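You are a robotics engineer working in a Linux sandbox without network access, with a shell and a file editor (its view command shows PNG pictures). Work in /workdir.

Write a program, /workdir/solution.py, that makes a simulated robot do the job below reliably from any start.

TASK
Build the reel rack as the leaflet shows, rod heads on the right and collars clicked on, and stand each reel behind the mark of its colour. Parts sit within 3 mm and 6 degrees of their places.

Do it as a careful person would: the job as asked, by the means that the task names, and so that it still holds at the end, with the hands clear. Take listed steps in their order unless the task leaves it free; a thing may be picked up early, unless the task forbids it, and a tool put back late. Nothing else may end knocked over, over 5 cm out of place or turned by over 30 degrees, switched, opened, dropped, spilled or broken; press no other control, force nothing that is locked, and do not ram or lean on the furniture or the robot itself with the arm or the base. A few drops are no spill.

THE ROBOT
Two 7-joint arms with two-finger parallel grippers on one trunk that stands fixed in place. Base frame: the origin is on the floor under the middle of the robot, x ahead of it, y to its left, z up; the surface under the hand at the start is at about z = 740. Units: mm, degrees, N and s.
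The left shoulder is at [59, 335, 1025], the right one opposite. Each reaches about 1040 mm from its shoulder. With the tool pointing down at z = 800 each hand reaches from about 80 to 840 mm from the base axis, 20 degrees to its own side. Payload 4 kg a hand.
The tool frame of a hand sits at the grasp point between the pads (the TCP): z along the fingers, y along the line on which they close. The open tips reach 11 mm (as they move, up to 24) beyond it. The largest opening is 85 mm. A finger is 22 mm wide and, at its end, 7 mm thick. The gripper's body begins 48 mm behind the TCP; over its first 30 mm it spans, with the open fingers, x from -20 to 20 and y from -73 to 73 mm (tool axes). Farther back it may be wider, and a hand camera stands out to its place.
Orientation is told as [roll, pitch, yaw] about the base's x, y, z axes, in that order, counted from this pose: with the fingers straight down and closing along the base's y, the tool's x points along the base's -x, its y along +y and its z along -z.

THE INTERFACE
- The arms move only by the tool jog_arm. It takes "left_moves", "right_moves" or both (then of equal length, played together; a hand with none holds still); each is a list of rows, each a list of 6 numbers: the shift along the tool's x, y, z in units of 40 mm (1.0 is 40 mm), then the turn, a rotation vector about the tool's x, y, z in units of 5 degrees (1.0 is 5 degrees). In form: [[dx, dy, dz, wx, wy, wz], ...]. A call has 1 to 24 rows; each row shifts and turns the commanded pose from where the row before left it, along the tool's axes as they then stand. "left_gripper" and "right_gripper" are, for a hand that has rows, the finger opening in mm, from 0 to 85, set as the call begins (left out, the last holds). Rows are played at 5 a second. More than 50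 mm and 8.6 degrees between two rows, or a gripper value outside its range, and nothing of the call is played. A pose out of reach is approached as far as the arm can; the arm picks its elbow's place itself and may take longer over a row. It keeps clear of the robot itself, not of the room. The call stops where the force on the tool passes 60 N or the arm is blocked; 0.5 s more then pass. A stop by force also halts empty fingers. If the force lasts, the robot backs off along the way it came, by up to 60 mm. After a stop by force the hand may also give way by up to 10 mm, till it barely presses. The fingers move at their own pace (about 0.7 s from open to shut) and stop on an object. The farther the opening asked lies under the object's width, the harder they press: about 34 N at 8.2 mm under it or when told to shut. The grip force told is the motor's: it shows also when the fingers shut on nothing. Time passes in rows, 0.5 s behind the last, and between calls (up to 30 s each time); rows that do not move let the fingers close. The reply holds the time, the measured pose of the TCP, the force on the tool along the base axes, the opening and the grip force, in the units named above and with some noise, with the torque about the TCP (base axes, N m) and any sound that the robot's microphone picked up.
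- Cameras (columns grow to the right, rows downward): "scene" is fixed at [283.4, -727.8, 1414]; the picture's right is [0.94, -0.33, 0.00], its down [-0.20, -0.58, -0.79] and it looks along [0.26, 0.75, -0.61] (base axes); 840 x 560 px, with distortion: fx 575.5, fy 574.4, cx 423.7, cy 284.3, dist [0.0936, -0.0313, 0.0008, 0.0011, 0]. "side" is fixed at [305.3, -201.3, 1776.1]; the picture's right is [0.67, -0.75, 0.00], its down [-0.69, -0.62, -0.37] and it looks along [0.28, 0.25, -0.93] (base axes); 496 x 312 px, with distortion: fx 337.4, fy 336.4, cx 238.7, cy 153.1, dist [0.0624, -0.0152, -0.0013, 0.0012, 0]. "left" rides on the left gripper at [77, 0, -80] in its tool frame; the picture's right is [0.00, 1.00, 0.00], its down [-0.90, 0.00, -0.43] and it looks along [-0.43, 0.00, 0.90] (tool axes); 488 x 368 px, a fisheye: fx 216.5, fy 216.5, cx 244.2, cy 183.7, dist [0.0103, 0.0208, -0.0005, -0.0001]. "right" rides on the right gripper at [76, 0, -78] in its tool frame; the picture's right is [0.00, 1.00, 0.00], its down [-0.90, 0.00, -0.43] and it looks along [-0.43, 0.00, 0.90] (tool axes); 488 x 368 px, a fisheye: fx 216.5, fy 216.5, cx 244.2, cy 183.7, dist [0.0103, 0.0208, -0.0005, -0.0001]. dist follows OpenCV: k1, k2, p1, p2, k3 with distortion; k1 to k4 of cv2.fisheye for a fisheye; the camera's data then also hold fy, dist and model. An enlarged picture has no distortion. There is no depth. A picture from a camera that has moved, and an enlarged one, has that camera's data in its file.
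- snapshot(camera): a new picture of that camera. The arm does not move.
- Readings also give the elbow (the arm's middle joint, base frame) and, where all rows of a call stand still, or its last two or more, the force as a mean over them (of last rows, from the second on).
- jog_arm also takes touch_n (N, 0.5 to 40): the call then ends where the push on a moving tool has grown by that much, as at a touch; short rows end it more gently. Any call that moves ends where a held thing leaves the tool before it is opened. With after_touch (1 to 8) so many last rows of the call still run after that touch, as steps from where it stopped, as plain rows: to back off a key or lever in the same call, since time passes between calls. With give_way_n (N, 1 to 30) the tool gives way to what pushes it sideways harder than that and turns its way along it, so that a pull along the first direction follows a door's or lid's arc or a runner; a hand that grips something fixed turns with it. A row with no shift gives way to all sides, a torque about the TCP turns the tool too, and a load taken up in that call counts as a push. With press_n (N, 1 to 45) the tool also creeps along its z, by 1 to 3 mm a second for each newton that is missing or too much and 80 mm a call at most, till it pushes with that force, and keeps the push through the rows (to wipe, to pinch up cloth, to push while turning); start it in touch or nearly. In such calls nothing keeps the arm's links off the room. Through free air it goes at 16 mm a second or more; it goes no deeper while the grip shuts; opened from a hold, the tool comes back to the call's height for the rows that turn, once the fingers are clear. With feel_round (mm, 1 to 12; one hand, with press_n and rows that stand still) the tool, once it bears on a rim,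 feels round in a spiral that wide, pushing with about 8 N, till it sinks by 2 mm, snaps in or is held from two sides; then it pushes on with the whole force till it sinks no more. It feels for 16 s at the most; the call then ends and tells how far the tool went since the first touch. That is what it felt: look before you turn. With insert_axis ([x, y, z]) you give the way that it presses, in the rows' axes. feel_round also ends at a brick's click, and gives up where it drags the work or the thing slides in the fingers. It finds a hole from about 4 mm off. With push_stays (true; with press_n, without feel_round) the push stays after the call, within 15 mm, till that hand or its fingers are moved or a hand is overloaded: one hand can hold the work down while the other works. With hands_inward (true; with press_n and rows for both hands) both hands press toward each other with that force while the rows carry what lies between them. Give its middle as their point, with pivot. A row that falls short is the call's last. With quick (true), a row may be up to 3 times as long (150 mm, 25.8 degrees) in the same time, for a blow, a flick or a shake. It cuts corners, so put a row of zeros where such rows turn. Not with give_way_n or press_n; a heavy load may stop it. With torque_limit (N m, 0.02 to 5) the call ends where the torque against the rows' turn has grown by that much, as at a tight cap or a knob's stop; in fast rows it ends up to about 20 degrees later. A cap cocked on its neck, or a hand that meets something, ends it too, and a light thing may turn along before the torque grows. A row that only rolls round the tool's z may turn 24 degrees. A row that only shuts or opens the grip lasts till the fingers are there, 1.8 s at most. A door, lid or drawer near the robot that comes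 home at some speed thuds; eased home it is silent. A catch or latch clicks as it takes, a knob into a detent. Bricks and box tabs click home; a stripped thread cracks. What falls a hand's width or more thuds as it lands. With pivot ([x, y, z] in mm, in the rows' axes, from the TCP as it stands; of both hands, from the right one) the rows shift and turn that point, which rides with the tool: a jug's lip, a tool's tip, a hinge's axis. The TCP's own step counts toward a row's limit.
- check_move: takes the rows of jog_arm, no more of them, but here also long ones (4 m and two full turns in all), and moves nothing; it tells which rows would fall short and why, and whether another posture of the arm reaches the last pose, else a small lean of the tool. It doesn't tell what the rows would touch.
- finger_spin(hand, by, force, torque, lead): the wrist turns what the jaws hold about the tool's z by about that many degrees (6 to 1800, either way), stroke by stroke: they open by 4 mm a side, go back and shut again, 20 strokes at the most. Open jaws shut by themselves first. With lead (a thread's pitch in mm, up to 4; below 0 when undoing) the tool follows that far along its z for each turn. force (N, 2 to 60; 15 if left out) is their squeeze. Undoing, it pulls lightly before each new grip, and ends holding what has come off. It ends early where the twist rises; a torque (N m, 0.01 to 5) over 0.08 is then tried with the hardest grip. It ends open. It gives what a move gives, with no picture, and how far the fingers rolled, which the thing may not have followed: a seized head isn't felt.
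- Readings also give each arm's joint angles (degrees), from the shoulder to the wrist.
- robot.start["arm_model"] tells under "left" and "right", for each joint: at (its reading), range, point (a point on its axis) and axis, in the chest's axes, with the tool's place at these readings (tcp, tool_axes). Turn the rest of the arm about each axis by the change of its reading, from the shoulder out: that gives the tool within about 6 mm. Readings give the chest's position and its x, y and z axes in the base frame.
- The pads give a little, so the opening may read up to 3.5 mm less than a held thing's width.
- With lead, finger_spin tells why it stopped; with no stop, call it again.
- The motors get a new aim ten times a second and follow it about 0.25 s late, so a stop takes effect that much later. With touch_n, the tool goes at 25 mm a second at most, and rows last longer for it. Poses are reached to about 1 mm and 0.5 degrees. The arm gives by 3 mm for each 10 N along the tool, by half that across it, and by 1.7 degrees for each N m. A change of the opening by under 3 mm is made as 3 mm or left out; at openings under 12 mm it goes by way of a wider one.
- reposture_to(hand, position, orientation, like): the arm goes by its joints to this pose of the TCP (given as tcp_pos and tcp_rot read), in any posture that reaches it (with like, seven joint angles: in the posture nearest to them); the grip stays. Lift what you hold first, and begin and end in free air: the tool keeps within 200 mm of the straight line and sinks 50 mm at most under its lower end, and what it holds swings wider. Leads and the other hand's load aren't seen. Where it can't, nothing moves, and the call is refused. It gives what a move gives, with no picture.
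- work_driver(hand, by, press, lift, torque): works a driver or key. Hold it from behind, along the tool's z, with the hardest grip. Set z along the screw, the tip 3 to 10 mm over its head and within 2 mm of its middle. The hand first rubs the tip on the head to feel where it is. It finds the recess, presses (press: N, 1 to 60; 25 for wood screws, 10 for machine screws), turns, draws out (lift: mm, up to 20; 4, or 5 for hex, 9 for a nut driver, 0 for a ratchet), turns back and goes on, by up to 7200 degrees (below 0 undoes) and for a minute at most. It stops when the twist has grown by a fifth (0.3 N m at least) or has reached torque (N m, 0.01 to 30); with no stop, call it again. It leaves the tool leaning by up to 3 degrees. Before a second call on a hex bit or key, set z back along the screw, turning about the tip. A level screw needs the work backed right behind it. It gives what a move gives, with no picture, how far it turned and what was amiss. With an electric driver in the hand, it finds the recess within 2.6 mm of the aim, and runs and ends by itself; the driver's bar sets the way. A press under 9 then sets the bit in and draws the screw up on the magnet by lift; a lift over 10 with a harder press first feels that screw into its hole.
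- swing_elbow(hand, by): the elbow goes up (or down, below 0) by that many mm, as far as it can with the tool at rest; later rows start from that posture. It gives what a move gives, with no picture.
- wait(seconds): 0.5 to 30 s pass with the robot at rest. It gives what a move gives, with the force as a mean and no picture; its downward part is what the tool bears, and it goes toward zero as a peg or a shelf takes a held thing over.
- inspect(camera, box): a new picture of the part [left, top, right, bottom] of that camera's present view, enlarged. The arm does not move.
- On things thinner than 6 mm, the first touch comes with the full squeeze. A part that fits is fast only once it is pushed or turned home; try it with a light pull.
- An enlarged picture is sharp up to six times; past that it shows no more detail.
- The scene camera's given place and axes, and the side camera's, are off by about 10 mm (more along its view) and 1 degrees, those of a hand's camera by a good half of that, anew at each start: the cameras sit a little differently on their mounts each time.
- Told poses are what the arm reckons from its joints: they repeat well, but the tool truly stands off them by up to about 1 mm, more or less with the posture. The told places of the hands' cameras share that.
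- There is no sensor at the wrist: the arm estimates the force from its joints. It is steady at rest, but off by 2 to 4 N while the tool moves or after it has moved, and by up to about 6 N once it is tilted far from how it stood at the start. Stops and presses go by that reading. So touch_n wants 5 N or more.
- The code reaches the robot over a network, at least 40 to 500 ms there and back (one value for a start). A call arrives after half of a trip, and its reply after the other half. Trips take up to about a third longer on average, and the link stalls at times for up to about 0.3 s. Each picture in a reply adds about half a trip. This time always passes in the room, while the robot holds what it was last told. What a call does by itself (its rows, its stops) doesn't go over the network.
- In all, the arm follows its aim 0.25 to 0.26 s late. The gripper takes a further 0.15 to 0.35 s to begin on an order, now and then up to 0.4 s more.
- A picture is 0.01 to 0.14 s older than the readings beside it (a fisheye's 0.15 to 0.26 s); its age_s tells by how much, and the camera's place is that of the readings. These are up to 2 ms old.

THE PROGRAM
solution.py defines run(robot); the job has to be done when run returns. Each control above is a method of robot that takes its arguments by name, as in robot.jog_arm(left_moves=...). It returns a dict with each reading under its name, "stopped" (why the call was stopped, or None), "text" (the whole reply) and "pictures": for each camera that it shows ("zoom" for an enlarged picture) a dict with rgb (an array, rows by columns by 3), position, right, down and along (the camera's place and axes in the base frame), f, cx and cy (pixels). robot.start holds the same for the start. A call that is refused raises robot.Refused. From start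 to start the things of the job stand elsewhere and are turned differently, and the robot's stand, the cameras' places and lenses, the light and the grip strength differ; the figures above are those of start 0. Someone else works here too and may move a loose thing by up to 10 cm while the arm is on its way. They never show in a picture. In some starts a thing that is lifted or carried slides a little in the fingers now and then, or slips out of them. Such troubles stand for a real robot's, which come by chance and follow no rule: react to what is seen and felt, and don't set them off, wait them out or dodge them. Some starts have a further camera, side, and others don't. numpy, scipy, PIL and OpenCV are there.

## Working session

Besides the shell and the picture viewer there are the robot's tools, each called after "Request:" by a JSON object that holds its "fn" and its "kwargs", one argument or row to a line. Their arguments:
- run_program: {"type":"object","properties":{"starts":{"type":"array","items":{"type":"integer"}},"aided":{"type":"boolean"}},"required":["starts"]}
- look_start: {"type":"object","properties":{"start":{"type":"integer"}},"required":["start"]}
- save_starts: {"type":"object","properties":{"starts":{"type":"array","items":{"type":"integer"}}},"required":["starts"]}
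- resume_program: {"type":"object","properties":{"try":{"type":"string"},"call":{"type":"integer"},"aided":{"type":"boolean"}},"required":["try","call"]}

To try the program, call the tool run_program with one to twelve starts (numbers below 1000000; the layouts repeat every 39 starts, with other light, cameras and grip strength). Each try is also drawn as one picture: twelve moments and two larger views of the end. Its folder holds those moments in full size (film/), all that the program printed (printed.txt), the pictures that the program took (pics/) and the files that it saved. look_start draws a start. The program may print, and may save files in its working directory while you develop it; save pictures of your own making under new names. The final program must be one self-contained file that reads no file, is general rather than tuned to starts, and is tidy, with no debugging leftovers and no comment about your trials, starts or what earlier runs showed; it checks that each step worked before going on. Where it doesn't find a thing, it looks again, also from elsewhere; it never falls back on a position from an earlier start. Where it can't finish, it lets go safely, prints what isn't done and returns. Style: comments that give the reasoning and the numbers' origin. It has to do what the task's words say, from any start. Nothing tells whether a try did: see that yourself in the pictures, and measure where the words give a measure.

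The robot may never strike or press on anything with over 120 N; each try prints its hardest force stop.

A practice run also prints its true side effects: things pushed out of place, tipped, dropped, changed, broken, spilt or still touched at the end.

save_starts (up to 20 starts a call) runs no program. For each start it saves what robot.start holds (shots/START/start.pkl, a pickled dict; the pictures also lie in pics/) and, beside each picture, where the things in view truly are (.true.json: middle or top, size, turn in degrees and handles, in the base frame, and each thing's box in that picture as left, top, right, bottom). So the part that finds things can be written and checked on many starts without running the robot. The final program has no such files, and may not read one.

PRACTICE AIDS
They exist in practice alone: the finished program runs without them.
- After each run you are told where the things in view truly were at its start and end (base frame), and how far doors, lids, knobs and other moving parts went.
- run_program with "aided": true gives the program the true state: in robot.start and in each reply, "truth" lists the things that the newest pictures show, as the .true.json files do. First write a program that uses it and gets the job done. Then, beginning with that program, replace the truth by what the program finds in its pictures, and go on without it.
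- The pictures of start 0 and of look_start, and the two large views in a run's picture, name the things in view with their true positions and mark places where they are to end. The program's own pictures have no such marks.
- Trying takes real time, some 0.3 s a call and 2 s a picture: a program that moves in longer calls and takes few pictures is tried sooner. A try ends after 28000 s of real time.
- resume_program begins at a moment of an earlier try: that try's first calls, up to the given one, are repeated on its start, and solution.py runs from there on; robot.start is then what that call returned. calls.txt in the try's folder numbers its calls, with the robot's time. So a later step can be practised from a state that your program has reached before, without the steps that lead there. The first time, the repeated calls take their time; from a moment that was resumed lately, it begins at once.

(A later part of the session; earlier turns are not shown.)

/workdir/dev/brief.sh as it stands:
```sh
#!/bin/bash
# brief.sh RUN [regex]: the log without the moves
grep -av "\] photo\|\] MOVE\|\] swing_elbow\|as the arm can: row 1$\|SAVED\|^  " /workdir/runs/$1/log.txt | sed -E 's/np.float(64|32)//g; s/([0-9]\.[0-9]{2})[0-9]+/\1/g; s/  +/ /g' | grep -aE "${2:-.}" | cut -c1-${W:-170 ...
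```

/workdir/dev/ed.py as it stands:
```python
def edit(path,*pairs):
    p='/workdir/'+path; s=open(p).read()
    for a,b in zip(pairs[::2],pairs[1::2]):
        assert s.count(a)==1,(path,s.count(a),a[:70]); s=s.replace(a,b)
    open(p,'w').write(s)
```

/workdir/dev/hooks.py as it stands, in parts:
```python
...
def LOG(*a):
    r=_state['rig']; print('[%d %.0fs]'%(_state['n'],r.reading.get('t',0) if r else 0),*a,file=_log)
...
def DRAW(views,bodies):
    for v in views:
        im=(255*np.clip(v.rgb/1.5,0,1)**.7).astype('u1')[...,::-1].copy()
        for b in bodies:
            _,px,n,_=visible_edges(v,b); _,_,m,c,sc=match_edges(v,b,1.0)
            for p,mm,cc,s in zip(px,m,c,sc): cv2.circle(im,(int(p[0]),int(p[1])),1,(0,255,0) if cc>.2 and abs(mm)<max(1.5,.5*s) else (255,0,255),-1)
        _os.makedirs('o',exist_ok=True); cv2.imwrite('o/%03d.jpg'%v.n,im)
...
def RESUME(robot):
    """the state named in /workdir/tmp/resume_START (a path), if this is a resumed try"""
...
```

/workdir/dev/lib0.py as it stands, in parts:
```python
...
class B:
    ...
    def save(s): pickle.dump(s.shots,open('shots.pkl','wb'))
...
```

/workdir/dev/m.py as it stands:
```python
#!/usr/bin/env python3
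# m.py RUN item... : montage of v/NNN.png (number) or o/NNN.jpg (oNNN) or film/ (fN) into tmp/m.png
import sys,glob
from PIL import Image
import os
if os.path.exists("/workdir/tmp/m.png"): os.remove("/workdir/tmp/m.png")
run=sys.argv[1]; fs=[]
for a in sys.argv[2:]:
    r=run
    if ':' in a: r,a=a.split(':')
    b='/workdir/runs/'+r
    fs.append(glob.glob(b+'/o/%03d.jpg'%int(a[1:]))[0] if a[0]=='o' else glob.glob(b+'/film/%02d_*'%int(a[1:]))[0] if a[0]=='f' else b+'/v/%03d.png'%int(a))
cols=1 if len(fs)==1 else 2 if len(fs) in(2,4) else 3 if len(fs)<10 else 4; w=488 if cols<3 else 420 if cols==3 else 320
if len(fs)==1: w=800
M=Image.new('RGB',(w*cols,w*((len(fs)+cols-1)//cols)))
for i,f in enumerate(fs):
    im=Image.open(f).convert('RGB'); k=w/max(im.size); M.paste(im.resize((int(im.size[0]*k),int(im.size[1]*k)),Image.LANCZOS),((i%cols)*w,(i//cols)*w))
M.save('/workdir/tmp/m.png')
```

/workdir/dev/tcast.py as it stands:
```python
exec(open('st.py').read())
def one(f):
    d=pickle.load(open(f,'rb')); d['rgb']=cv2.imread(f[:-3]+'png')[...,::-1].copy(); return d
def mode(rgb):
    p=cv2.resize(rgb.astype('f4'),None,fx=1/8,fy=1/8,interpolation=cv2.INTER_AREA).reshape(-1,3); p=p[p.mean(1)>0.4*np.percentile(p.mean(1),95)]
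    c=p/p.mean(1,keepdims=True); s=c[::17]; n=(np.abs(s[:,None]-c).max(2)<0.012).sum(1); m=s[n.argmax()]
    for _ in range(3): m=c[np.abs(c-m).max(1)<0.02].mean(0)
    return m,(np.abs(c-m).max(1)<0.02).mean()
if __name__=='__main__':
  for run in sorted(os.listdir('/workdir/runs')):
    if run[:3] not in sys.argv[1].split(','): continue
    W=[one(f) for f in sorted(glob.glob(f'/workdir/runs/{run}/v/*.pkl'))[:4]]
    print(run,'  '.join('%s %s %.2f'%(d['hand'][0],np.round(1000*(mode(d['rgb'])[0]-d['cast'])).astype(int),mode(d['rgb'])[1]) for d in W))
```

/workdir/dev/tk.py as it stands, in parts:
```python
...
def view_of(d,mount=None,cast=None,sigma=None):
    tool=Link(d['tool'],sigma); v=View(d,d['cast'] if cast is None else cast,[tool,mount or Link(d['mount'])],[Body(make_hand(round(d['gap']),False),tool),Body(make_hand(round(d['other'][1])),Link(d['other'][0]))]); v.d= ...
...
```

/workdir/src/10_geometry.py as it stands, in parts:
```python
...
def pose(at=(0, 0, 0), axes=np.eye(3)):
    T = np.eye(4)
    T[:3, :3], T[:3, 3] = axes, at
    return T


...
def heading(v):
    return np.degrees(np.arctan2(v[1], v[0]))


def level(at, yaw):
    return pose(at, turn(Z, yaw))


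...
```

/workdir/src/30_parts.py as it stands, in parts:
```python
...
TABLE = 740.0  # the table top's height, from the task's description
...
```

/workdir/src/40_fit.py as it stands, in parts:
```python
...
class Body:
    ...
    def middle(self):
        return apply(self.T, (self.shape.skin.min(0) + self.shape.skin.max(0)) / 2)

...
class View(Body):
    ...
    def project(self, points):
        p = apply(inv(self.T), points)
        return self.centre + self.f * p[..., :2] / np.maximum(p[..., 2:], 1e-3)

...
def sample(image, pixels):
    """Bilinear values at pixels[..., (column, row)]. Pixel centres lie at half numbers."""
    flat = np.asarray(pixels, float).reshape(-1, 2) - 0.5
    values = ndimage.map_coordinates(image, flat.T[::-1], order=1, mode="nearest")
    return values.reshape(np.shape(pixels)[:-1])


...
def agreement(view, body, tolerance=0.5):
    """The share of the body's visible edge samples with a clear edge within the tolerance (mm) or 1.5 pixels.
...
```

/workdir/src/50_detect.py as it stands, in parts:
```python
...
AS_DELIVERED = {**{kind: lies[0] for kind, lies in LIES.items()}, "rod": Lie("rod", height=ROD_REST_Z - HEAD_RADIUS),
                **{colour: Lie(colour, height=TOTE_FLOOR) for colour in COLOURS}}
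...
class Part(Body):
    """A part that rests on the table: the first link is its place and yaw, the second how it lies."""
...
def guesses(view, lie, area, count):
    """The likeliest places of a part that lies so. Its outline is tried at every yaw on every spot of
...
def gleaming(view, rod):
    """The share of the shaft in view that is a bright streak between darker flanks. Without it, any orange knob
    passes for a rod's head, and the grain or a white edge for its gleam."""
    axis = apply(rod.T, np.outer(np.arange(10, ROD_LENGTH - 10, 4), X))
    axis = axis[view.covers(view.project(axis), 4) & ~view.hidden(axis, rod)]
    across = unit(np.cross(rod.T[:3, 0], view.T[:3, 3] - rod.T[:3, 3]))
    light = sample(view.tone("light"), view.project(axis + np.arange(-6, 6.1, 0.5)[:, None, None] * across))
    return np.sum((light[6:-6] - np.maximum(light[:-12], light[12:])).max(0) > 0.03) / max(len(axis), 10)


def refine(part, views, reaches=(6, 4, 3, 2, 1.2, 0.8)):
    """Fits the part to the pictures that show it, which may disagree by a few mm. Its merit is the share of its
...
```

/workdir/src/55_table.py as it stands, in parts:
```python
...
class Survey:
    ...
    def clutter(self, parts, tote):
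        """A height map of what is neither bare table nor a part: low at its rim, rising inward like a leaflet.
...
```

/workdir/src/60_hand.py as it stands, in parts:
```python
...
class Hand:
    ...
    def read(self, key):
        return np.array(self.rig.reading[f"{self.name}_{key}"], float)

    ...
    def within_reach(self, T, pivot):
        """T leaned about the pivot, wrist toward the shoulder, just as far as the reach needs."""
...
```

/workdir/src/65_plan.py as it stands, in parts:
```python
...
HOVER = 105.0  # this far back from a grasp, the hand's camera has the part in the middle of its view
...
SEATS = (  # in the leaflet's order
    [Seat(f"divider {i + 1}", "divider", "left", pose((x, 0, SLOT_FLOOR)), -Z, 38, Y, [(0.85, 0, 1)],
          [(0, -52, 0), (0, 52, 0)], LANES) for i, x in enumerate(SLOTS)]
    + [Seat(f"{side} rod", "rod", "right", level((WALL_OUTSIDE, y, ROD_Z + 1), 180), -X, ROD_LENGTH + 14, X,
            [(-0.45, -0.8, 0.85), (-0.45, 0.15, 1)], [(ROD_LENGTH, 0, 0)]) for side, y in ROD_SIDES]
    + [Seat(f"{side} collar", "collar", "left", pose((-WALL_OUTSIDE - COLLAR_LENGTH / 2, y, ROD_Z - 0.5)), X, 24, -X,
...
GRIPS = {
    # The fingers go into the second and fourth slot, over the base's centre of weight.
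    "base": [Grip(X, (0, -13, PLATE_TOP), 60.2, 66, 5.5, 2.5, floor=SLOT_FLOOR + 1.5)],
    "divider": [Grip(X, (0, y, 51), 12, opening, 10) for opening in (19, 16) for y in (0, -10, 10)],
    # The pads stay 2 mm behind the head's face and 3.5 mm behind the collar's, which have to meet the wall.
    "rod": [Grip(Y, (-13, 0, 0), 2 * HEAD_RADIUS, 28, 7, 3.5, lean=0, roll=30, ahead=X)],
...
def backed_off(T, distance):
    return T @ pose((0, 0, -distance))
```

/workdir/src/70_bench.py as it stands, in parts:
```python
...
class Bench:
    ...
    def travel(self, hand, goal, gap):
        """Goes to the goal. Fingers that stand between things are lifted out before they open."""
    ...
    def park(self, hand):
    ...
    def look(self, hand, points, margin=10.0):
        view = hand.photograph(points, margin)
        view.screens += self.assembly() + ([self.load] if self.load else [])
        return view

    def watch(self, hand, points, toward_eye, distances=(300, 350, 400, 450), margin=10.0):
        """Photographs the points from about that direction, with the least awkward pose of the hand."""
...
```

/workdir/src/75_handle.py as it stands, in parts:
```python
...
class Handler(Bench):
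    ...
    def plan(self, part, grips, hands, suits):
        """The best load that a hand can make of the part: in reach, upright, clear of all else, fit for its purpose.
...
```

View /workdir/tmp/m.png

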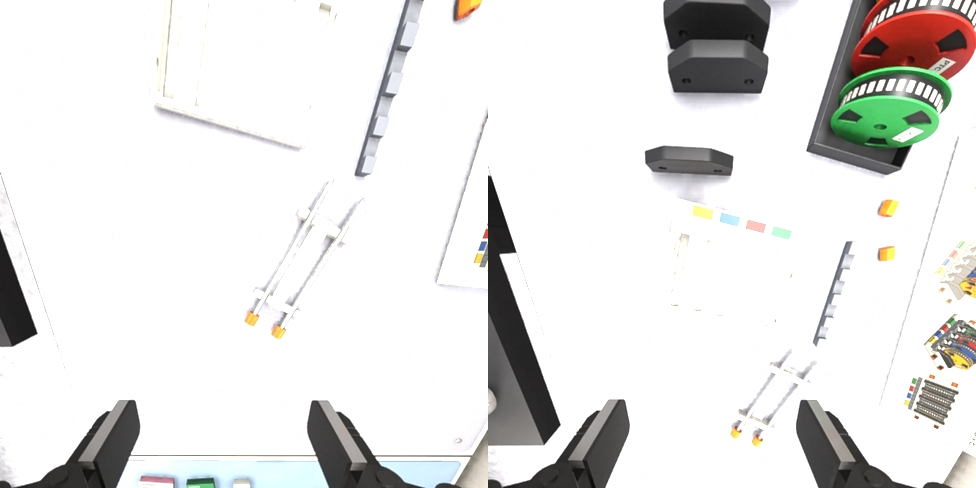

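```bash
cd /workdir; cat dev/exp_job.py dev/res.sh dev/build.sh; ls dev/exp_*; cat src/55_table.py; sed -n '/def photograph/,/^$/p' src/60_hand.py
```

```text
def run(robot):
    job=RESUME(robot)
    try:
        if job is None: job=Job(robot)
        _state['job']=job
        try: job.build()
        finally: job.leave()
        print('undone',[s.name for s in SEATS if s.name not in job.fitted],'checked',job.checked)
    except Exception as e:
        LOG(_tb.format_exc()); print('FAIL',_state['n'],repr(e)[:200])
    print('cpu %.0f'%_tm.process_time())
#!/bin/bash
# res.sh RUN CALL: the next resumed try of that start loads the state saved at that call
ls /workdir/runs/$1/st/$(printf %03d $2)_* > /workdir/tmp/resume_${1##*start}; cat /workdir/tmp/resume_${1##*start}
#!/bin/bash
# build.sh [extra dev files...]: no argument gives the final file
cd /workdir
if [ $# -eq 0 ]; then cat src/*.py | grep -vE '^\s*(LOG|DRAW|SAVE)\(' > solution.py; else cat src/*.py dev/hooks.py "$@" > solution.py; fi
python3 -m py_compile solution.py && wc -l solution.py
dev/exp_flat.py
dev/exp_job.py
dev/exp_survey.py


# ----------------------------------------------------------------------------
# What else stands on the table
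# ----------------------------------------------------------------------------

MAP_CORNER, MAP_SIZE, MAP_CELL = np.array([200, -720]), np.array([840, 1440]), 4
LOW_CLUTTER = 30.0   # the tote and the rods' rest are no higher
LEAFLET_SLOPE = 2.3  # the leaflets lean back by 25 degrees or more


class Survey:
    """What some wide pictures show of the table."""

    def __init__(self, views):
        self.views = views
        self.cells = grid(*(np.arange(0, size, MAP_CELL) + low + MAP_CELL / 2
                            for low, size in zip(MAP_CORNER, MAP_SIZE)), [TABLE])[:, :, 0]
        bare = self.highest(lambda view: view.mask("table") * (1 - view.silhouette(view.hands, 2.0))) > 0.9
        other = self.highest(lambda view: ~(view.mask("table") | view.glare) * (1 - view.silhouette(view.hands, 2.0))) > 0.1
        bare |= ~other & (self.highest(lambda view: view.glare) > 0)  # glare is table, unless a picture knows better
        patches, _ = ndimage.label(ndimage.binary_opening(bare, np.ones((2, 2))))
        self.bare = patches == np.bincount(patches[patches > 0], minlength=1).argmax()

    def highest(self, image_of):
        """For each cell, the highest value that the views' images have there."""
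        return np.max([view.mapped(image_of(view), self.cells[0, 0], self.cells.shape, MAP_CELL) for view in self.views], 0)

    def parts(self, lies, count, earlier, known):
        """The best parts in these lies. Drawings on a leaflet lie far from bare table, the tote's walls
        close to a reel, and a rod's head looks like a collar."""
        depth, parts = ndimage.distance_transform_edt(~self.bare) * MAP_CELL, []
        for part in find(lies, self.views, WORK_AREA, 2 * count + 8, earlier):
            cell = ((part.middle[:2] - MAP_CORNER) // MAP_CELL).astype(int).clip(0, np.array(depth.shape) - 1)
            if (part.merit > FAR_MERIT[part.kind] and (part.kind in COLOURS or depth[tuple(cell)] < 45)
                    and not any(overlap(part, other, 6 if other.kind in COLOURS + ("rod",) else -2) for other in known)):
                parts.append(part)
        return parts[:count + 8 * (lies[0].kind == "collar")]  # another kit's pulleys may pass for collars

    def clutter(self, parts, tote):
        """A height map of what is neither bare table nor a part: low at its rim, rising inward like a leaflet.
        The tote, given by the places where reels stood, is low all over."""
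        behind_part = self.highest(lambda view: view.silhouette(parts, 4.0)) > 0
        shown = self.highest(lambda view: ~view.glare * (1 - view.silhouette(parts + view.hands, 4.0))) > 0.99
        clutter = ndimage.binary_opening(~self.bare & (shown | ~behind_part), np.ones((2, 2)))
        shade = Relief(np.zeros(MAP_SIZE, np.float32), [part for part in parts if part.kind in ("base", "divider", "guide")], 25)
        clutter = ndimage.binary_propagation(clutter & (shade.top[::MAP_CELL, ::MAP_CELL] == 0), mask=clutter)  # no mere shadows
        tall = clutter & (self.cells[..., 0] > WORK_AREA[0, 0] + 100)
        for place in tote:
            tall &= np.linalg.norm(self.cells[..., :2] - place[:2], axis=-1) > 70
        rise = LEAFLET_SLOPE * MAP_CELL * ndimage.distance_transform_edt(tall)
        top = TABLE + clutter * np.maximum(LOW_CLUTTER, np.minimum(rise, 300))
        return top.repeat(MAP_CELL, 0).repeat(MAP_CELL, 1).astype(np.float32)


class Relief:
    """The height of the clutter and of some bodies, in cells of 1 mm, widened by a margin."""

    def __init__(self, clutter, bodies, margin):
        top = np.zeros_like(clutter)
        solids = [apply(body.T, corners) for body in bodies for _, corners in body.shape.solids]
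        for corners in sorted(solids, key=lambda corners: corners[:, 2].max()):
            outline = ((corners[:, :2] - MAP_CORNER - 0.5)[:, ::-1] * 16).astype(np.int32)
            cv2.fillConvexPoly(top, cv2.convexHull(outline), corners[:, 2].max(), shift=4)
        self.top = cv2.dilate(np.maximum(top, clutter), np.ones((2 * margin + 1,) * 2, np.uint8))

    def clearance(self, points):
        """For each set of points, how far the lowest is above what lies under it."""
        cells = (points[..., :2] - MAP_CORNER).astype(int).clip(0, MAP_SIZE - 1)
        return (points[..., 2] - self.top[cells[..., 0], cells[..., 1]]).min(-1)
    def photograph(self, points, margin=10.0):
        """An enlarged picture of these points and the margin round them."""
        seen = apply(inv(self.T @ self.mount.T), points).reshape(-1, 3)
        seen = seen[:, None] + margin * np.array([X, -X, Y, -Y])
        flat = (seen[..., :2] / np.maximum(seen[..., 2:], 1.0)).reshape(-1, 2).clip(-1.3, 1.3)
        corners = grid(*np.c_[flat.min(0), flat.max(0)])
        lens = self.lens
        K = np.array([[lens["f"], 0, lens["cx"]], [0, lens["fy"], lens["cy"]], [0, 0, 1]])
        pixels = cv2.fisheye.distortPoints(corners, K, np.asarray(lens["dist"], float))
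        # inspect gives the square round the box's undistorted corners, so the inner box is enough.
        low = np.array([pixels[0, :, 0].max(), pixels[:, 0, 1].max()])
        high = np.array([pixels[1, :, 0].min(), pixels[:, 1, 1].min()])
        size = np.array(lens["rgb"].shape[1::-1])
        low = np.clip(low, 0, size - 30)
        high = np.clip(high, low + 30, size)
        picture = self.rig.call("inspect", camera=self.name, box=[int(v) for v in (*low, *np.ceil(high))])["pictures"]["zoom"]
        tool = Link(shifted(camera_pose(picture) @ inv(self.told_mount), self.offset))
        fingers = make_hand(round(self.gap) - 3 * self.pinching, camera=False)  # the pads mirror what they hold
        return View(picture, self.cast, [tool, self.mount], [Body(fingers, tool), self.rig.other(self).body()])
```

```bash
cd /workdir; cat > dev/exp_glare.py <<'EOF'
def run(robot):
    job=RESUME(robot)
    _state['job']=job
    r=job.rig.right
    mid=np.array([627,-319,758.]); 
    for head,yaw in (((579,-414),63),):
        T=level((*head,TABLE),yaw)
        rod=Part(AS_DELIVERED['rod'],T@pose((9,0,0)))
        seat=SEATS[5]
        job.clutter[:]=TABLE
        load=job.plan(rod,GRIPS['rod'],[r],lambda l:True)
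        hover=r.within_reach(backed_off(load.grasp,HOVER),rod.middle)
        job.travel(r,hover,85)
        v=job.look(r,rod.points,25); DRAW([v],[rod]); LOG('hover glare',v.glare.mean())
        for hand in job.rig.hands[::-1]:
            for eye in ((-0.1,0.5*hand.side,1),(-0.45,-0.35*hand.side,1)):
                try:
                    v=job.watch(hand,rod.points,eye,margin=40); DRAW([v],[rod]); LOG(hand.name,eye,'glare',v.glare.mean())
                except Setback as e: LOG(hand.name,eye,e)
            job.park(hand)
EOF
dev/build.sh dev/exp_glare.py; dev/res.sh 037_start118 20
```

```text
2151 solution.py
/workdir/runs/037_start118/st/020_t33.3.pkl
```

Request:
{"fn": "resume_program", "kwargs": {
  "try": "037_start118",
  "call": 20
}}

```text
start 118: the program ran to its end; ended at 66 s after 15 calls; force stops 0; side effects: none; picture: runs/038_start118/film.png
truly, at the start (base frame, mm): reel rack base middle [564.0, -96.0, 763.0], turned 167.0 degrees; black divider middle [496.0, 239.0, 771.0], turned -111.0 degrees; black divider middle [579.0, 183.0, 771.0], turned -90.0 degrees; black divider middle [543.0, 145.0, 771.0], turned -93.0 degrees; black divider middle [544.0, 110.0, 771.0], turned -91.0 degrees; black divider middle [511.0, 32.0, 771.0], turned -93.0 degrees; steel rod middle [627.0, -319.0, 758.0], turned -29.0 degrees; steel rod middle [672.0, -341.0, 758.0], turned -29.0 degrees; grey tape guide middle [728.0, -137.0, 750.0], turned 82.0 degrees; blue reel middle [753.0, 213.0, 793.0], turned 23.0 degrees; yellow reel middle [742.0, 164.0, 793.0], turned 23.0 degrees; red reel middle [730.0, 114.0, 793.0], turned 23.0 degrees; green reel middle [719.0, 65.0, 793.0], turned 23.0 degrees; orange collar middle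 [776.0, -16.0, 749.0], turned 58.0 degrees; orange collar middle [791.0, -72.0, 749.0], turned 88.0 degrees; blue servo middle [557.0, 337.0, 757.0], turned -93.0 degrees
truly, at the end (base frame, mm): reel rack base middle [564.0, -96.0, 763.0], turned 167.0 degrees; black divider middle [496.0, 239.0, 771.0], turned -111.0 degrees; black divider middle [579.0, 183.0, 771.0], turned -90.0 degrees; black divider middle [543.0, 145.0, 771.0], turned -93.0 degrees; black divider middle [544.0, 110.0, 771.0], turned -91.0 degrees; black divider middle [511.0, 32.0, 771.0], turned -93.0 degrees; steel rod middle [627.0, -319.0, 758.0], turned -29.0 degrees; steel rod middle [672.0, -341.0, 758.0], turned -29.0 degrees; grey tape guide middle [728.0, -137.0, 750.0], turned 82.0 degrees; blue reel middle [753.0, 213.0, 793.0], turned 23.0 degrees; yellow reel middle [742.0, 164.0, 793.0], turned 23.0 degrees; red reel middle [730.0, 114.0, 793.0], turned 23.0 degrees; green reel middle [719.0, 65.0, 793.0], turned 23.0 degrees; orange collar middle [776.0, -16.0, 749.0], turned 58.0 degrees; orange collar middle [791.0, -72.0, 749.0], turned 88.0 degrees; blue servo middle [554.0, 449.0, 757.0], turned -97.0 degrees
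```

```bash
cd /workdir; grep -E "glare|nowhere" runs/038_start118/log.txt | cut -c1-150; ls runs/038_start118/v/*.png; python3 dev/m.py 038_start118 $(ls runs/038_start118/v/*.png | sed 's/.*\/0*//; s/.png//')
```

```text
[22 36s] hover glare 0.8229264646600376
[24 38s] right (-0.1, -0.5, 1) glare 0.8302917562483203
[29 51s] right (-0.45, 0.35, 1) glare 0.8536095807578608
[32 58s] left (-0.1, 0.5, 1) glare 0.0
[34 62s] left (-0.45, -0.35, 1) glare 0.0
runs/038_start118/v/022.png
runs/038_start118/v/024.png
runs/038_start118/v/029.png
runs/038_start118/v/032.png
runs/038_start118/v/034.png
```

View /workdir/tmp/m.png

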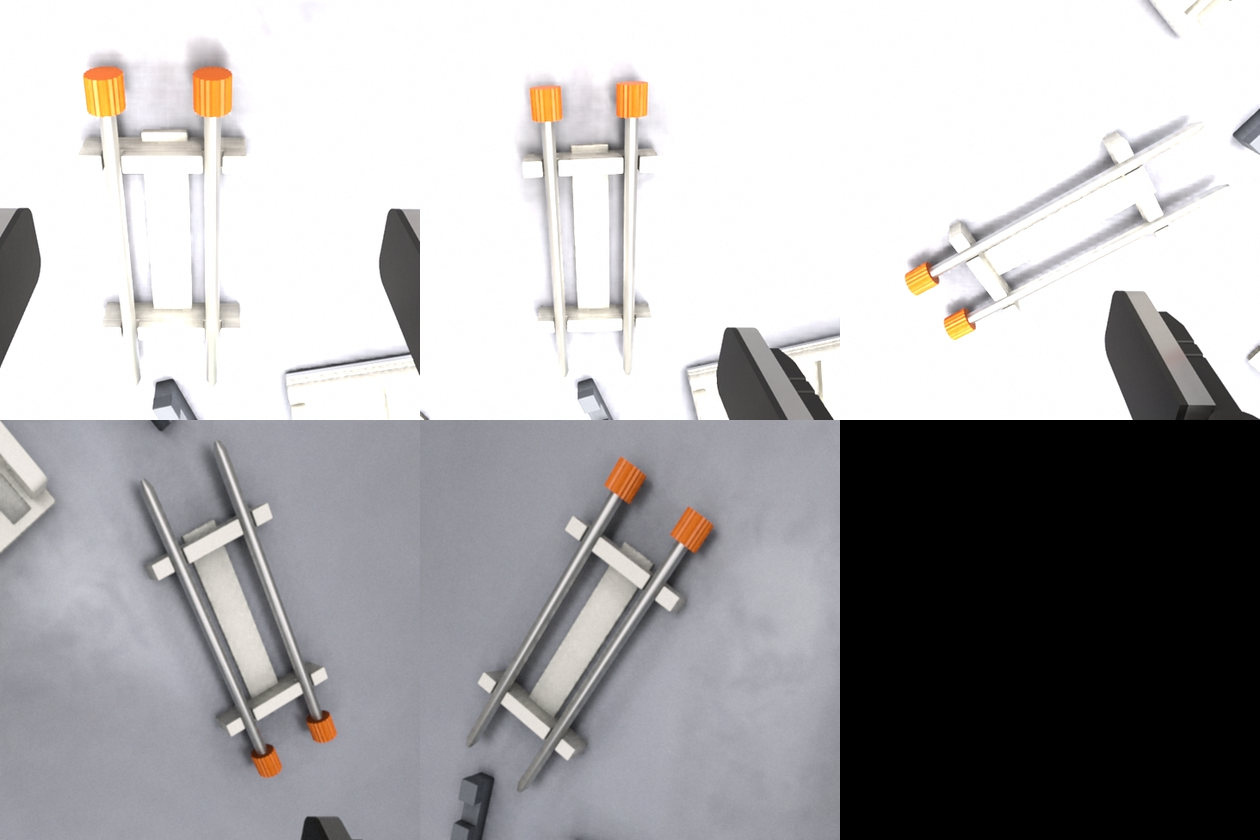

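```bash
cd /workdir/dev; grep -n "survey" ../runs/037_start118/log.txt | cut -c1-60; ls ../runs/037_start118/v/*.pkl | sed 's/.*\///; s/.pkl//' | tr '\n' ' '; cat > t65.py <<'EOF'
exec(open('tcast.py').read().split("if __name__")[0])
lie=AS_DELIVERED['rod']
ims=[]
for run,n in [('038_start118',22),('038_start118',24),('038_start118',29)]+[('037_start118',n) for n in map(int,sys.argv[1:])]:
    d=one(f'/workdir/runs/{run}/v/%03d.pkl'%n); v=view_of(d)
    if d['hand']!='right': continue
    G=guesses(v,lie,np.array([[500,-500],[720,-350]]),4)
    found=[refine(Part(lie,T),[v]) for T in G]
    print(n,d['hand'],v.T[:3,3].round(),[(p.middle.round().astype(int).tolist()[:2],round(heading(p.T[:3,0])),round(float(p.merit),2),round(float(gleaming(v,p)),2)) for p in found])
    tr=[]
    for m in ((627,-319),(672,-341)):
        T=level((*m,TABLE),61)@pose((-90.6,0,0)); p=refine(Part(lie,T),[v]); tr.append(p)
        print('    true',p.middle.round(),round(heading(p.T[:3,0])),'%.2f %.2f %.2f'%(p.merit,gleaming(v,p),agreement(v,p)))
    px=v.project(np.vstack([p.points for p in tr])); lo,hi=px.min(0)-15,px.max(0)+15; c=(lo+hi)/2; h=(hi-lo).max()/2
    ims.append(Image.fromarray(d['rgb']).crop((c[0]-h,c[1]-h,c[0]+h,c[1]+h)).resize((400,400),Image.BICUBIC))
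M=Image.new('RGB',(1200,800))
for i,im in enumerate(ims[3:9]): M.paste(im,((i%3)*400,(i//3)*400))
M.save('/workdir/tmp/m.png')
EOF
python3 t65.py 3 6 199 202 205 208 200 203 206 209 2>&1 | tail -40
```

```text
24:[20 33s] survey [('green', 0, 719.0, 65.0, 793.0, 0.97), 
99:[74 149s] survey [('green', 0, 718.0, 66.0, 793.0, 0.97),
245:[178 344s] survey [('green', 0, 719.0, 66.0, 793.0, 0.96
286:[209 460s] survey [('green', 0, 718.0, 65.0, 793.0, 0.85
323:[235 559s] survey [('green', 0, 719.0, 65.0, 793.0, 0.88
360:[261 660s] survey [('green', 0, 718.0, 65.0, 793.0, 0.89
399:[288 762s] survey [('green', 0, 719.0, 65.0, 793.0, 0.87
438:[315 861s] survey [('green', 0, 719.0, 65.0, 793.0, 0.88
002 003 005 006 009 011 013 016 018 020 025 028 038 041 044 048 050 053 064 065 070 071 073 074 076 079 082 085 089 092 094 105 106 108 111 116 118 120 131 132 134 137 143 145 147 158 159 161 164 174 175 177 178 180 183 185 190 199 200 202 203 205 206 208 209 211 214 217 222 225 226 228 229 231 232 234 235 238 241 243 248 251 252 254 255 257 258 260 261 264 267 270 275 278 279 281 282 284 285 287 288 291 294 297 302 305 306 308 309 311 312 314 315 318 321 323 328 22 right [ 539. -489.  965.] [([626, -319], 63, 0.47, 0.76), ([627, -318], 63, 0.43, 0.73), ([668, -341], 65, 0.07, 0.13), ([626, -324], 62, 0.17, 0.64)]
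    true [ 628. -320.  758.] 62 0.31 0.64 0.48
    true [ 670. -342.  758.] 63 0.18 0.31 0.59
24 right [ 594. -459. 1026.] [([670, -341], 63, 0.68, 0.91), ([626, -319], 63, 0.76, 0.93), ([628, -314], 63, 0.56, 0.89), ([673, -335], 63, 0.46, 0.89)]
    true [ 627. -319.  758.] 62 0.42 0.93 0.45
    true [ 670. -341.  758.] 63 0.68 0.91 0.74
29 right [ 504. -236. 1018.] [([626, -319], 63, 0.46, 0.91), ([668, -340], 65, 0.16, 0.27), ([626, -319], 63, 0.46, 0.91), ([670, -335], 61, 0.03, 0.11)]
    true [ 626. -319.  758.] 63 0.46 0.91 0.50
    true [ 671. -342.  758.] 63 0.30 0.44 0.67
3 right [ 540. -294. 1121.] [([673, -337], 64, 0.1, 0.2), ([629, -314], 63, 0.27, 0.47), ([668, -344], 63, 0.06, 0.13), ([618, -318], 62, 0.0, 0.0)]
    true [ 626. -320.  758.] 63 0.32 0.47 0.68
    true [ 670. -342.  758.] 64 0.13 0.22 0.59
6 right [ 540.  -53. 1121.] [([627, -315], 64, 0.07, 0.11), ([671, -338], 64, 0.01, 0.02), ([676, -326], 63, 0.0, 0.0), ([622, -303], 63, 0.0, 0.0)]
    true [ 627. -315.  758.] 64 0.07 0.11 0.60
    true [ 671. -338.  758.] 64 0.01 0.02 0.56
200 right [ 540. -287. 1125.] [([662, -337], 63, 0.0, 0.0), ([674, -330], 63, 0.0, 0.0)]
    true [ 625. -320.  758.] 64 0.02 0.04 0.42
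    true [ 669. -339.  758.] 63 0.00 0.00 0.44
203 right [ 539.  -48. 1124.] [([671, -341], 64, 0.03, 0.04), ([626, -318], 64, 0.04, 0.07), ([666, -349], 64, 0.02, 0.04), ([677, -327], 62, 0.0, 0.0)]
    true [ 626. -318.  758.] 64 0.05 0.09 0.58
    true [ 671. -340.  758.] 64 0.02 0.04 0.54
206 right [ 400. -139. 1125.] [([669, -339], 66, 0.01, 0.02), ([667, -338], 59, 0.0, 0.0), ([670, -346], 63, 0.0, 0.0), ([632, -304], 63, 0.0, 0.0)]
    true [ 623. -321.  758.] 63 0.00 0.00 0.44
    true [ 670. -346.  758.] 63 0.00 0.00 0.42
209 right [ 660. -139. 1125.] [([671, -340], 64, 0.12, 0.2), ([628, -318], 63, 0.13, 0.24), ([667, -330], 63, 0.0, 0.0)]
    true [ 628. -318.  758.] 63 0.13 0.24 0.52
    true [ 671. -340.  758.] 64 0.12 0.20 0.61
```

```bash
cd /workdir/dev; cat > p1.py <<'EOF'
from ed import edit
edit('src/50_detect.py',
'''    passes for a rod's head, and the grain or a white edge for its gleam."""
''','''    passes for a rod's head, and the grain or a white edge for its gleam. In glare, the flanks alone show."""
''',
'''    light = sample(view.tone("light"), view.project(axis + np.arange(-6, 6.1, 0.5)[:, None, None] * across))
    return np.sum((light[6:-6] - np.maximum(light[:-12], light[12:])).max(0) > 0.03) / max(len(axis), 10)
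''','''    pixels = view.project(axis + np.arange(-6, 6.1, 0.5)[:, None, None] * across)
    light, glare = sample(view.tone("light"), pixels), sample(view.glare.astype(np.uint8), pixels).any(0)
    streak = (light[6:-6] - np.maximum(light[:-12], light[12:])).max(0) > 0.03
    return np.sum(streak | glare & (np.ptp(light, axis=0) > 0.05)) / max(len(axis), 10)
''')
EOF
python3 p1.py; python3 t65.py 3 6 200 203 206 209 2>&1 | grep -v "    true"; cat tsurv.py
```

```text
22 right [ 539. -489.  965.] [([626, -319], 63, 0.61, 0.98), ([627, -318], 63, 0.58, 1.0), ([668, -341], 65, 0.53, 1.0), ([626, -324], 62, 0.27, 1.0)]
24 right [ 594. -459. 1026.] [([670, -341], 63, 0.74, 1.0), ([626, -319], 63, 0.81, 1.0), ([628, -314], 63, 0.64, 1.0), ([673, -335], 63, 0.51, 1.0)]
29 right [ 504. -236. 1018.] [([626, -319], 63, 0.5, 1.0), ([668, -340], 65, 0.59, 1.0), ([626, -319], 63, 0.5, 1.0), ([670, -335], 61, 0.28, 1.0)]
3 right [ 540. -294. 1121.] [([673, -337], 64, 0.49, 1.0), ([629, -314], 63, 0.58, 1.0), ([668, -344], 63, 0.46, 0.98), ([618, -318], 62, 0.36, 0.93)]
6 right [ 540.  -53. 1121.] [([627, -315], 64, 0.55, 0.91), ([671, -338], 64, 0.51, 0.91), ([676, -326], 63, 0.34, 0.87), ([622, -303], 63, 0.3, 0.82)]
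200 right [ 540. -287. 1125.] [([662, -337], 63, 0.28, 0.69), ([674, -330], 63, 0.19, 0.69)]
203 right [ 539.  -48. 1124.] [([671, -341], 64, 0.51, 0.89), ([626, -318], 64, 0.51, 0.89), ([666, -349], 64, 0.43, 0.89), ([677, -327], 62, 0.3, 0.87)]
206 right [ 400. -139. 1125.] [([669, -339], 66, 0.35, 0.87), ([667, -338], 59, 0.3, 0.8), ([670, -346], 63, 0.37, 0.89), ([632, -304], 63, 0.25, 0.82)]
209 right [ 660. -139. 1125.] [([671, -340], 64, 0.53, 0.87), ([628, -318], 63, 0.19, 0.36), ([667, -330], 63, 0.26, 0.73)]
# re-runs the first survey of earlier tries and compares with the parts that were picked up in them
exec(open('tcast.py').read().split("if __name__")[0])
import time
def LOG(*a): pass
for run in sys.argv[1:]:
    run=run.split('/')[-1]
    try: job=state(run,1)
    except Exception as e: continue
    fs=sorted(glob.glob(f'/workdir/runs/{run}/v/*.pkl'))[:4]; S=[one(f) for f in fs]
    if not all('wide' in d['tag'] for d in S) or job.fitted or job.rack is None: continue
    for h in job.rig.hands: h.cast=colour_cast(h.lens['rgb'])
    V=[view_of(d,getattr(job.rig,d['hand']).mount,getattr(job.rig,d['hand']).cast) for d in S]
    old=job.loose; job.loose=[]; job.tote=[]; t=time.process_time(); job.survey(V)
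    def lone(A,B): return [(p.kind,*p.middle[:2].round().astype(int).tolist(),round(float(p.merit),2)) for p in A if not any(q.kind==p.kind and np.linalg.norm(q.middle-p.middle)<6 for q in B) and not(p.kind=='collar' and p.middle[1]>320)]
    n={k:sum(p.kind==k and not(k=='collar' and p.middle[1]>320) for p in job.loose) for k in KIT}
    print(run,'%.0fs'%(time.process_time()-t),'OK' if n==KIT else n,'lost',lone(old,job.loose),'new',lone(job.loose,old),'min %.2f'%min(p.merit for p in job.loose if p.middle[1]<320 or p.kind!='collar'),flush=True)
```

```bash
cd /workdir/dev; python3 tsurv.py ../runs/037_start118 ../runs/032_start117; cd ..; dev/build.sh dev/exp_job.py; dev/res.sh 037_start118 190
```

```text
037_start118 21s OK lost [('collar', 629, -441, 0.6)] new [('rod', 626, -318, 0.61), ('rod', 669, -344, 0.55)] min 0.55
032_start117 22s OK lost [] new [] min 0.67
2144 solution.py
/workdir/runs/037_start118/st/190_t398.5.pkl
```

Request:
{"fn": "resume_program", "kwargs": {
  "try": "037_start118",
  "call": 190
}}

```text
start 118: the program ran to its end; ended at 1807 s after 471 calls; force stops 0; side effects: none; picture: runs/039_start118/film.png
truly, at the start (base frame, mm): reel rack base middle [564.0, -96.0, 763.0], turned 167.0 degrees; black divider middle [496.0, 239.0, 771.0], turned -111.0 degrees; black divider middle [579.0, 183.0, 771.0], turned -90.0 degrees; black divider middle [543.0, 145.0, 771.0], turned -93.0 degrees; black divider middle [544.0, 110.0, 771.0], turned -91.0 degrees; black divider middle [511.0, 32.0, 771.0], turned -93.0 degrees; steel rod middle [627.0, -319.0, 758.0], turned -29.0 degrees; steel rod middle [672.0, -341.0, 758.0], turned -29.0 degrees; grey tape guide middle [728.0, -137.0, 750.0], turned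 82.0 degrees; blue reel middle [753.0, 213.0, 793.0], turned 23.0 degrees; yellow reel middle [742.0, 164.0, 793.0], turned 23.0 degrees; red reel middle [730.0, 114.0, 793.0], turned 23.0 degrees; green reel middle [719.0, 65.0, 793.0], turned 23.0 degrees; orange collar middle [776.0, -16.0, 749.0], turned 58.0 degrees; orange collar middle [791.0, -72.0, 749.0], turned 88.0 degrees; blue servo middle [557.0, 337.0, 757.0], turned -93.0 degrees
truly, at the end (base frame, mm): reel rack base middle [534.0, -116.0, 763.0], turned -172.0 degrees; black divider middle [535.0, -133.0, 781.0], turned -172.0 degrees; black divider middle [463.0, -142.0, 781.0], turned -172.0 degrees; black divider middle [572.0, -127.0, 781.0], turned 8.0 degrees; black divider middle [499.0, -138.0, 781.0], turned 8.0 degrees; black divider middle [608.0, -123.0, 781.0], turned -172.0 degrees; steel rod middle [627.0, -319.0, 758.0], turned -29.0 degrees; steel rod middle [672.0, -341.0, 758.0], turned -29.0 degrees; grey tape guide middle [728.0, -137.0, 750.0], turned 82.0 degrees; blue reel middle [753.0, 213.0, 793.0], turned 23.0 degrees; yellow reel middle [742.0, 164.0, 793.0], turned 23.0 degrees; red reel middle [730.0, 114.0, 793.0], turned 23.0 degrees; green reel middle [719.0, 65.0, 793.0], turned 23.0 degrees; orange collar middle [776.0, -16.0, 749.0], turned 58.0 degrees; orange collar middle [791.0, -72.0, 749.0], turned 88.0 degrees; blue servo middle [554.0, 449.0, 757.0], turned -97.0 degrees
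divider 5: the right hand fell 106 mm and 37 degrees short
divider 1: the divider 1 can't go in as it is held
divider 4: no divider is in sight
divider 4: stopped in row 10 (left hand): the held thing left the tool; the commanded pose is now the measured one
divider 5: stopped in row 14 (left hand): the held thing left the tool; the commanded pose is now the measured one
back rod: there is no good grasp on the back rod
back rod: there is no good grasp on the back rod
back rod: there is no good grasp on the back rod
back rod: there is no good grasp on the back rod
back rod: there is no good grasp on the back rod
back rod: there is no good grasp on the back rod
back rod: there is no good grasp on the back rod
undone ['back rod', 'front rod', 'back collar', 'front collar', 'tape guide', 'green reel', 'red reel', 'blue reel', 'yellow reel'] checked False
cpu 924
```

```bash
cd /workdir; W=200 dev/brief.sh 039_start118 '.' | cut -c1-260 | head -50; sed -n 186,215p runs/039_start118/calls.txt | cut -c1-160
```

```text
[190 398s] RESUMED /workdir/runs/037_start118/st/190_t398.5.pkl t then 398.5 now 390.7
[190 398s] ===== divider 5 cpu 1 rss 92
[191 415s] SETBACK divider 5 the right hand fell 106 mm and 37 degrees short
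[195 428s] reposture_to park/untwist hand=right position=[400.7, -429.4, 1020.1] orientation=[0.1, -0.1, 116.2] like=[0, 15, 0, 100, 0, 70, (-48.28)] r [401.3, -429.3, 1020.8] [0.0, 0.0, 116.3] F[0.9,
[201 435s] survey [('green', 0, 718.0, 65.0, 793.0, 0.95), ('red', 0, 730.0, 115.0, 793.0, 0.87), ('blue', 0, 753.0, 213.0, 793.0, 0.92), ('yellow', 0, 741.0, 164.0, 793.0, 0.95), ('rod', 0, 627.0, -3
[207 476s] align [0.94 0.76] [-0.41 -0.92 -0.26 -0.04 0.04 -0.01]
[207 476s] sits divider 1 [0.07 0.03] [-1.24 -0.78 -0.23 0.28 -0.91 0.4 ] true None
[207 476s] sits divider 2 [0.05 0.04] [-0.17 -0.38 -0.05 0.05 -0.06 0.97] true None
[207 476s] sits divider 3 [0.09 0. ] [-0.44 1.46 -0.04 -0.28 -0.08 -0.25] true None
[207 476s] sits divider 4 [0.37 0. ] [-2.45 -1.09 -2.11 0.46 -2.54 0.08] true None
[216 498s] study divider [ 571.96 -128.41 780.76] [(1, array([431., -31., 781.]), 0.64), (1, array([450., -61., 812.]), 0.49)] true None
[222 522s] study divider [ 535.56 -133.14 780.74] [(0, array([410., -68., 777.]), 0.82), (0, array([419., -27., 771.]), 0.8), (1, array([ 425., -101., 809.]), 0.58)] true None
[228 546s] study divider [ 499.17 -137.88 780.71] [(0, array([ 402., -102., 797.]), 0.82), (0, array([419., -27., 771.]), 0.81), (0, array([411., -68., 779.]), 0.75)] true None
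[228 546s] ===== divider 1 cpu 86 rss 273
[232 570s] find_again divider merit 0.95 [ 403.76 -102.73 796.51] yaw -90.3 true None
[232 570s] grasp left [ 0.09 -12. -0. ] width 12
[235 574s] second look divider 0.99
[237 578s] carry divider via [ 405. -196.] length 318 fall [45. 32. 39. 44. 33. 33. 33.]
[240 585s] align [0.96] [ 0.83 -0.02 -0.29 -0.01 0.02 0.11]
[244 592s] measure divider 1 [0.94 0.96] [0.93 0.94] slide [ 1.23 0.28 -0.04 0.02 0.72 0.56] rack [-0.44 0.22 -0.38 -0.02 0.03 -0.13]
[244 592s] SETBACK divider 1 the divider 1 can't go in as it is held
[248 601s] ===== divider 1 cpu 87 rss 273
[248 601s] carry divider via [ 585. -116.44] length 261 fall [61. 34. 34. 34. 34. 32.]
[256 619s] find_again divider merit 0.95 [419.87 -27.11 771. ] yaw 90.4 true None
[256 619s] grasp left [ 0. 6. -0.] width 12
[259 622s] second look divider 1.00
[262 627s] carry divider via [450. 11.95] length 257 fall [46. 32. 34. 34. 34. 50.]
[267 642s] measure divider 1 [0.96 0.99] [0.82 0.91] slide [ 0.34 0.29 1.25 0.61 0.15 -0.04] rack [-0.9 -1.18 -1.17 -0. 0.09 0.05]
[272 649s] short -0.1 side [0.37 0.14 0.13 0.29 0.15 0.17]
[273 652s] pushed -0.1
[279 657s] align [0.96 0.97] [-0.63 0.63 -0.61 0.02 0.03 -0.01]
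[279 657s] sits divider 1 [0.71 0.88] [-0.07 0.12 -0.82 -0.52 -1.02 0.47] true None
[279 657s] ===== divider 2 cpu 90 rss 273
[281 660s] find_again divider merit 0.95 [497.59 97.61 771. ] yaw -127.2 true None
[281 660s] grasp left [ 0. 0. -0.] width 12
[284 664s] second look divider 1.00
[287 670s] carry divider via [534.61 -15.5 ] length 238 fall [32. 32. 33. 33. 33. 47.]
[291 677s] measure divider 2 [0.95 0.99] [0.86 0.89] slide [-0.01 0.1 -0.27 0.45 0.54 0.28] rack [ 0.24 -0.46 -0.34 -0.03 0. -0. ]
[296 684s] short 0.5 side [-0.45 -0.21 -0.5 0.25 0.08 -0.01]
[297 687s] pushed 0.4
[303 693s] align [0.94 0.94] [-0.21 0.2 -0.53 -0.03 0.04 -0.01]
[303 693s] sits divider 2 [1. 0.6] [-0.13 -0.34 -1.08 1.04 0.17 0.28] true None
[303 693s] ===== divider 3 cpu 91 rss 273
[305 696s] find_again divider merit 0.96 [495.14 237.84 771. ] yaw 69.4 true None
[305 696s] grasp left [0. 0. 0.] width 12
[308 699s] second look divider 1.00
[311 705s] carry divider via [450. 226.99] length 417 fall [32. 32. 32. 32. 32. 32. 33. 33. 33. 47.]
[316 716s] measure divider 3 [0.92 0.91] [0.94 0.91] slide [ 0.33 -0. 0.49 0.44 0.07 0.19] rack [-0.03 -0.26 -0.58 -0.05 -0.03 -0.01]
[321 724s] short 0.5 side [-0.06 -0.25 -0.49 -0.13 0.12 -0.01]
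[322 727s] pushed 0.4
186 380.5 s jog_arm
187 385.9 s jog_arm
188 388.2 s jog_arm
189 390.6 s swing_elbow
190 390.7 s inspect
191 415.4 s jog_arm
192 416.7 s swing_elbow
193 418.1 s jog_arm
194 420.8 s jog_arm
195 427.6 s reposture_to
196 432.5 s jog_arm
197 432.6 s inspect
198 432.7 s inspect
199 434.9 s jog_arm
200 435.0 s inspect
201 435.1 s inspect
202 467.4 s jog_arm
203 471.0 s jog_arm
204 471.1 s inspect
205 474.6 s jog_arm
206 475.8 s swing_elbow
207 475.9 s inspect
208 480.3 s jog_arm
209 485.7 s jog_arm
210 488.2 s jog_arm
211 489.4 s swing_elbow
212 489.5 s inspect
213 495.2 s jog_arm
214 496.8 s jog_arm
215 497.9 s swing_elbow
```

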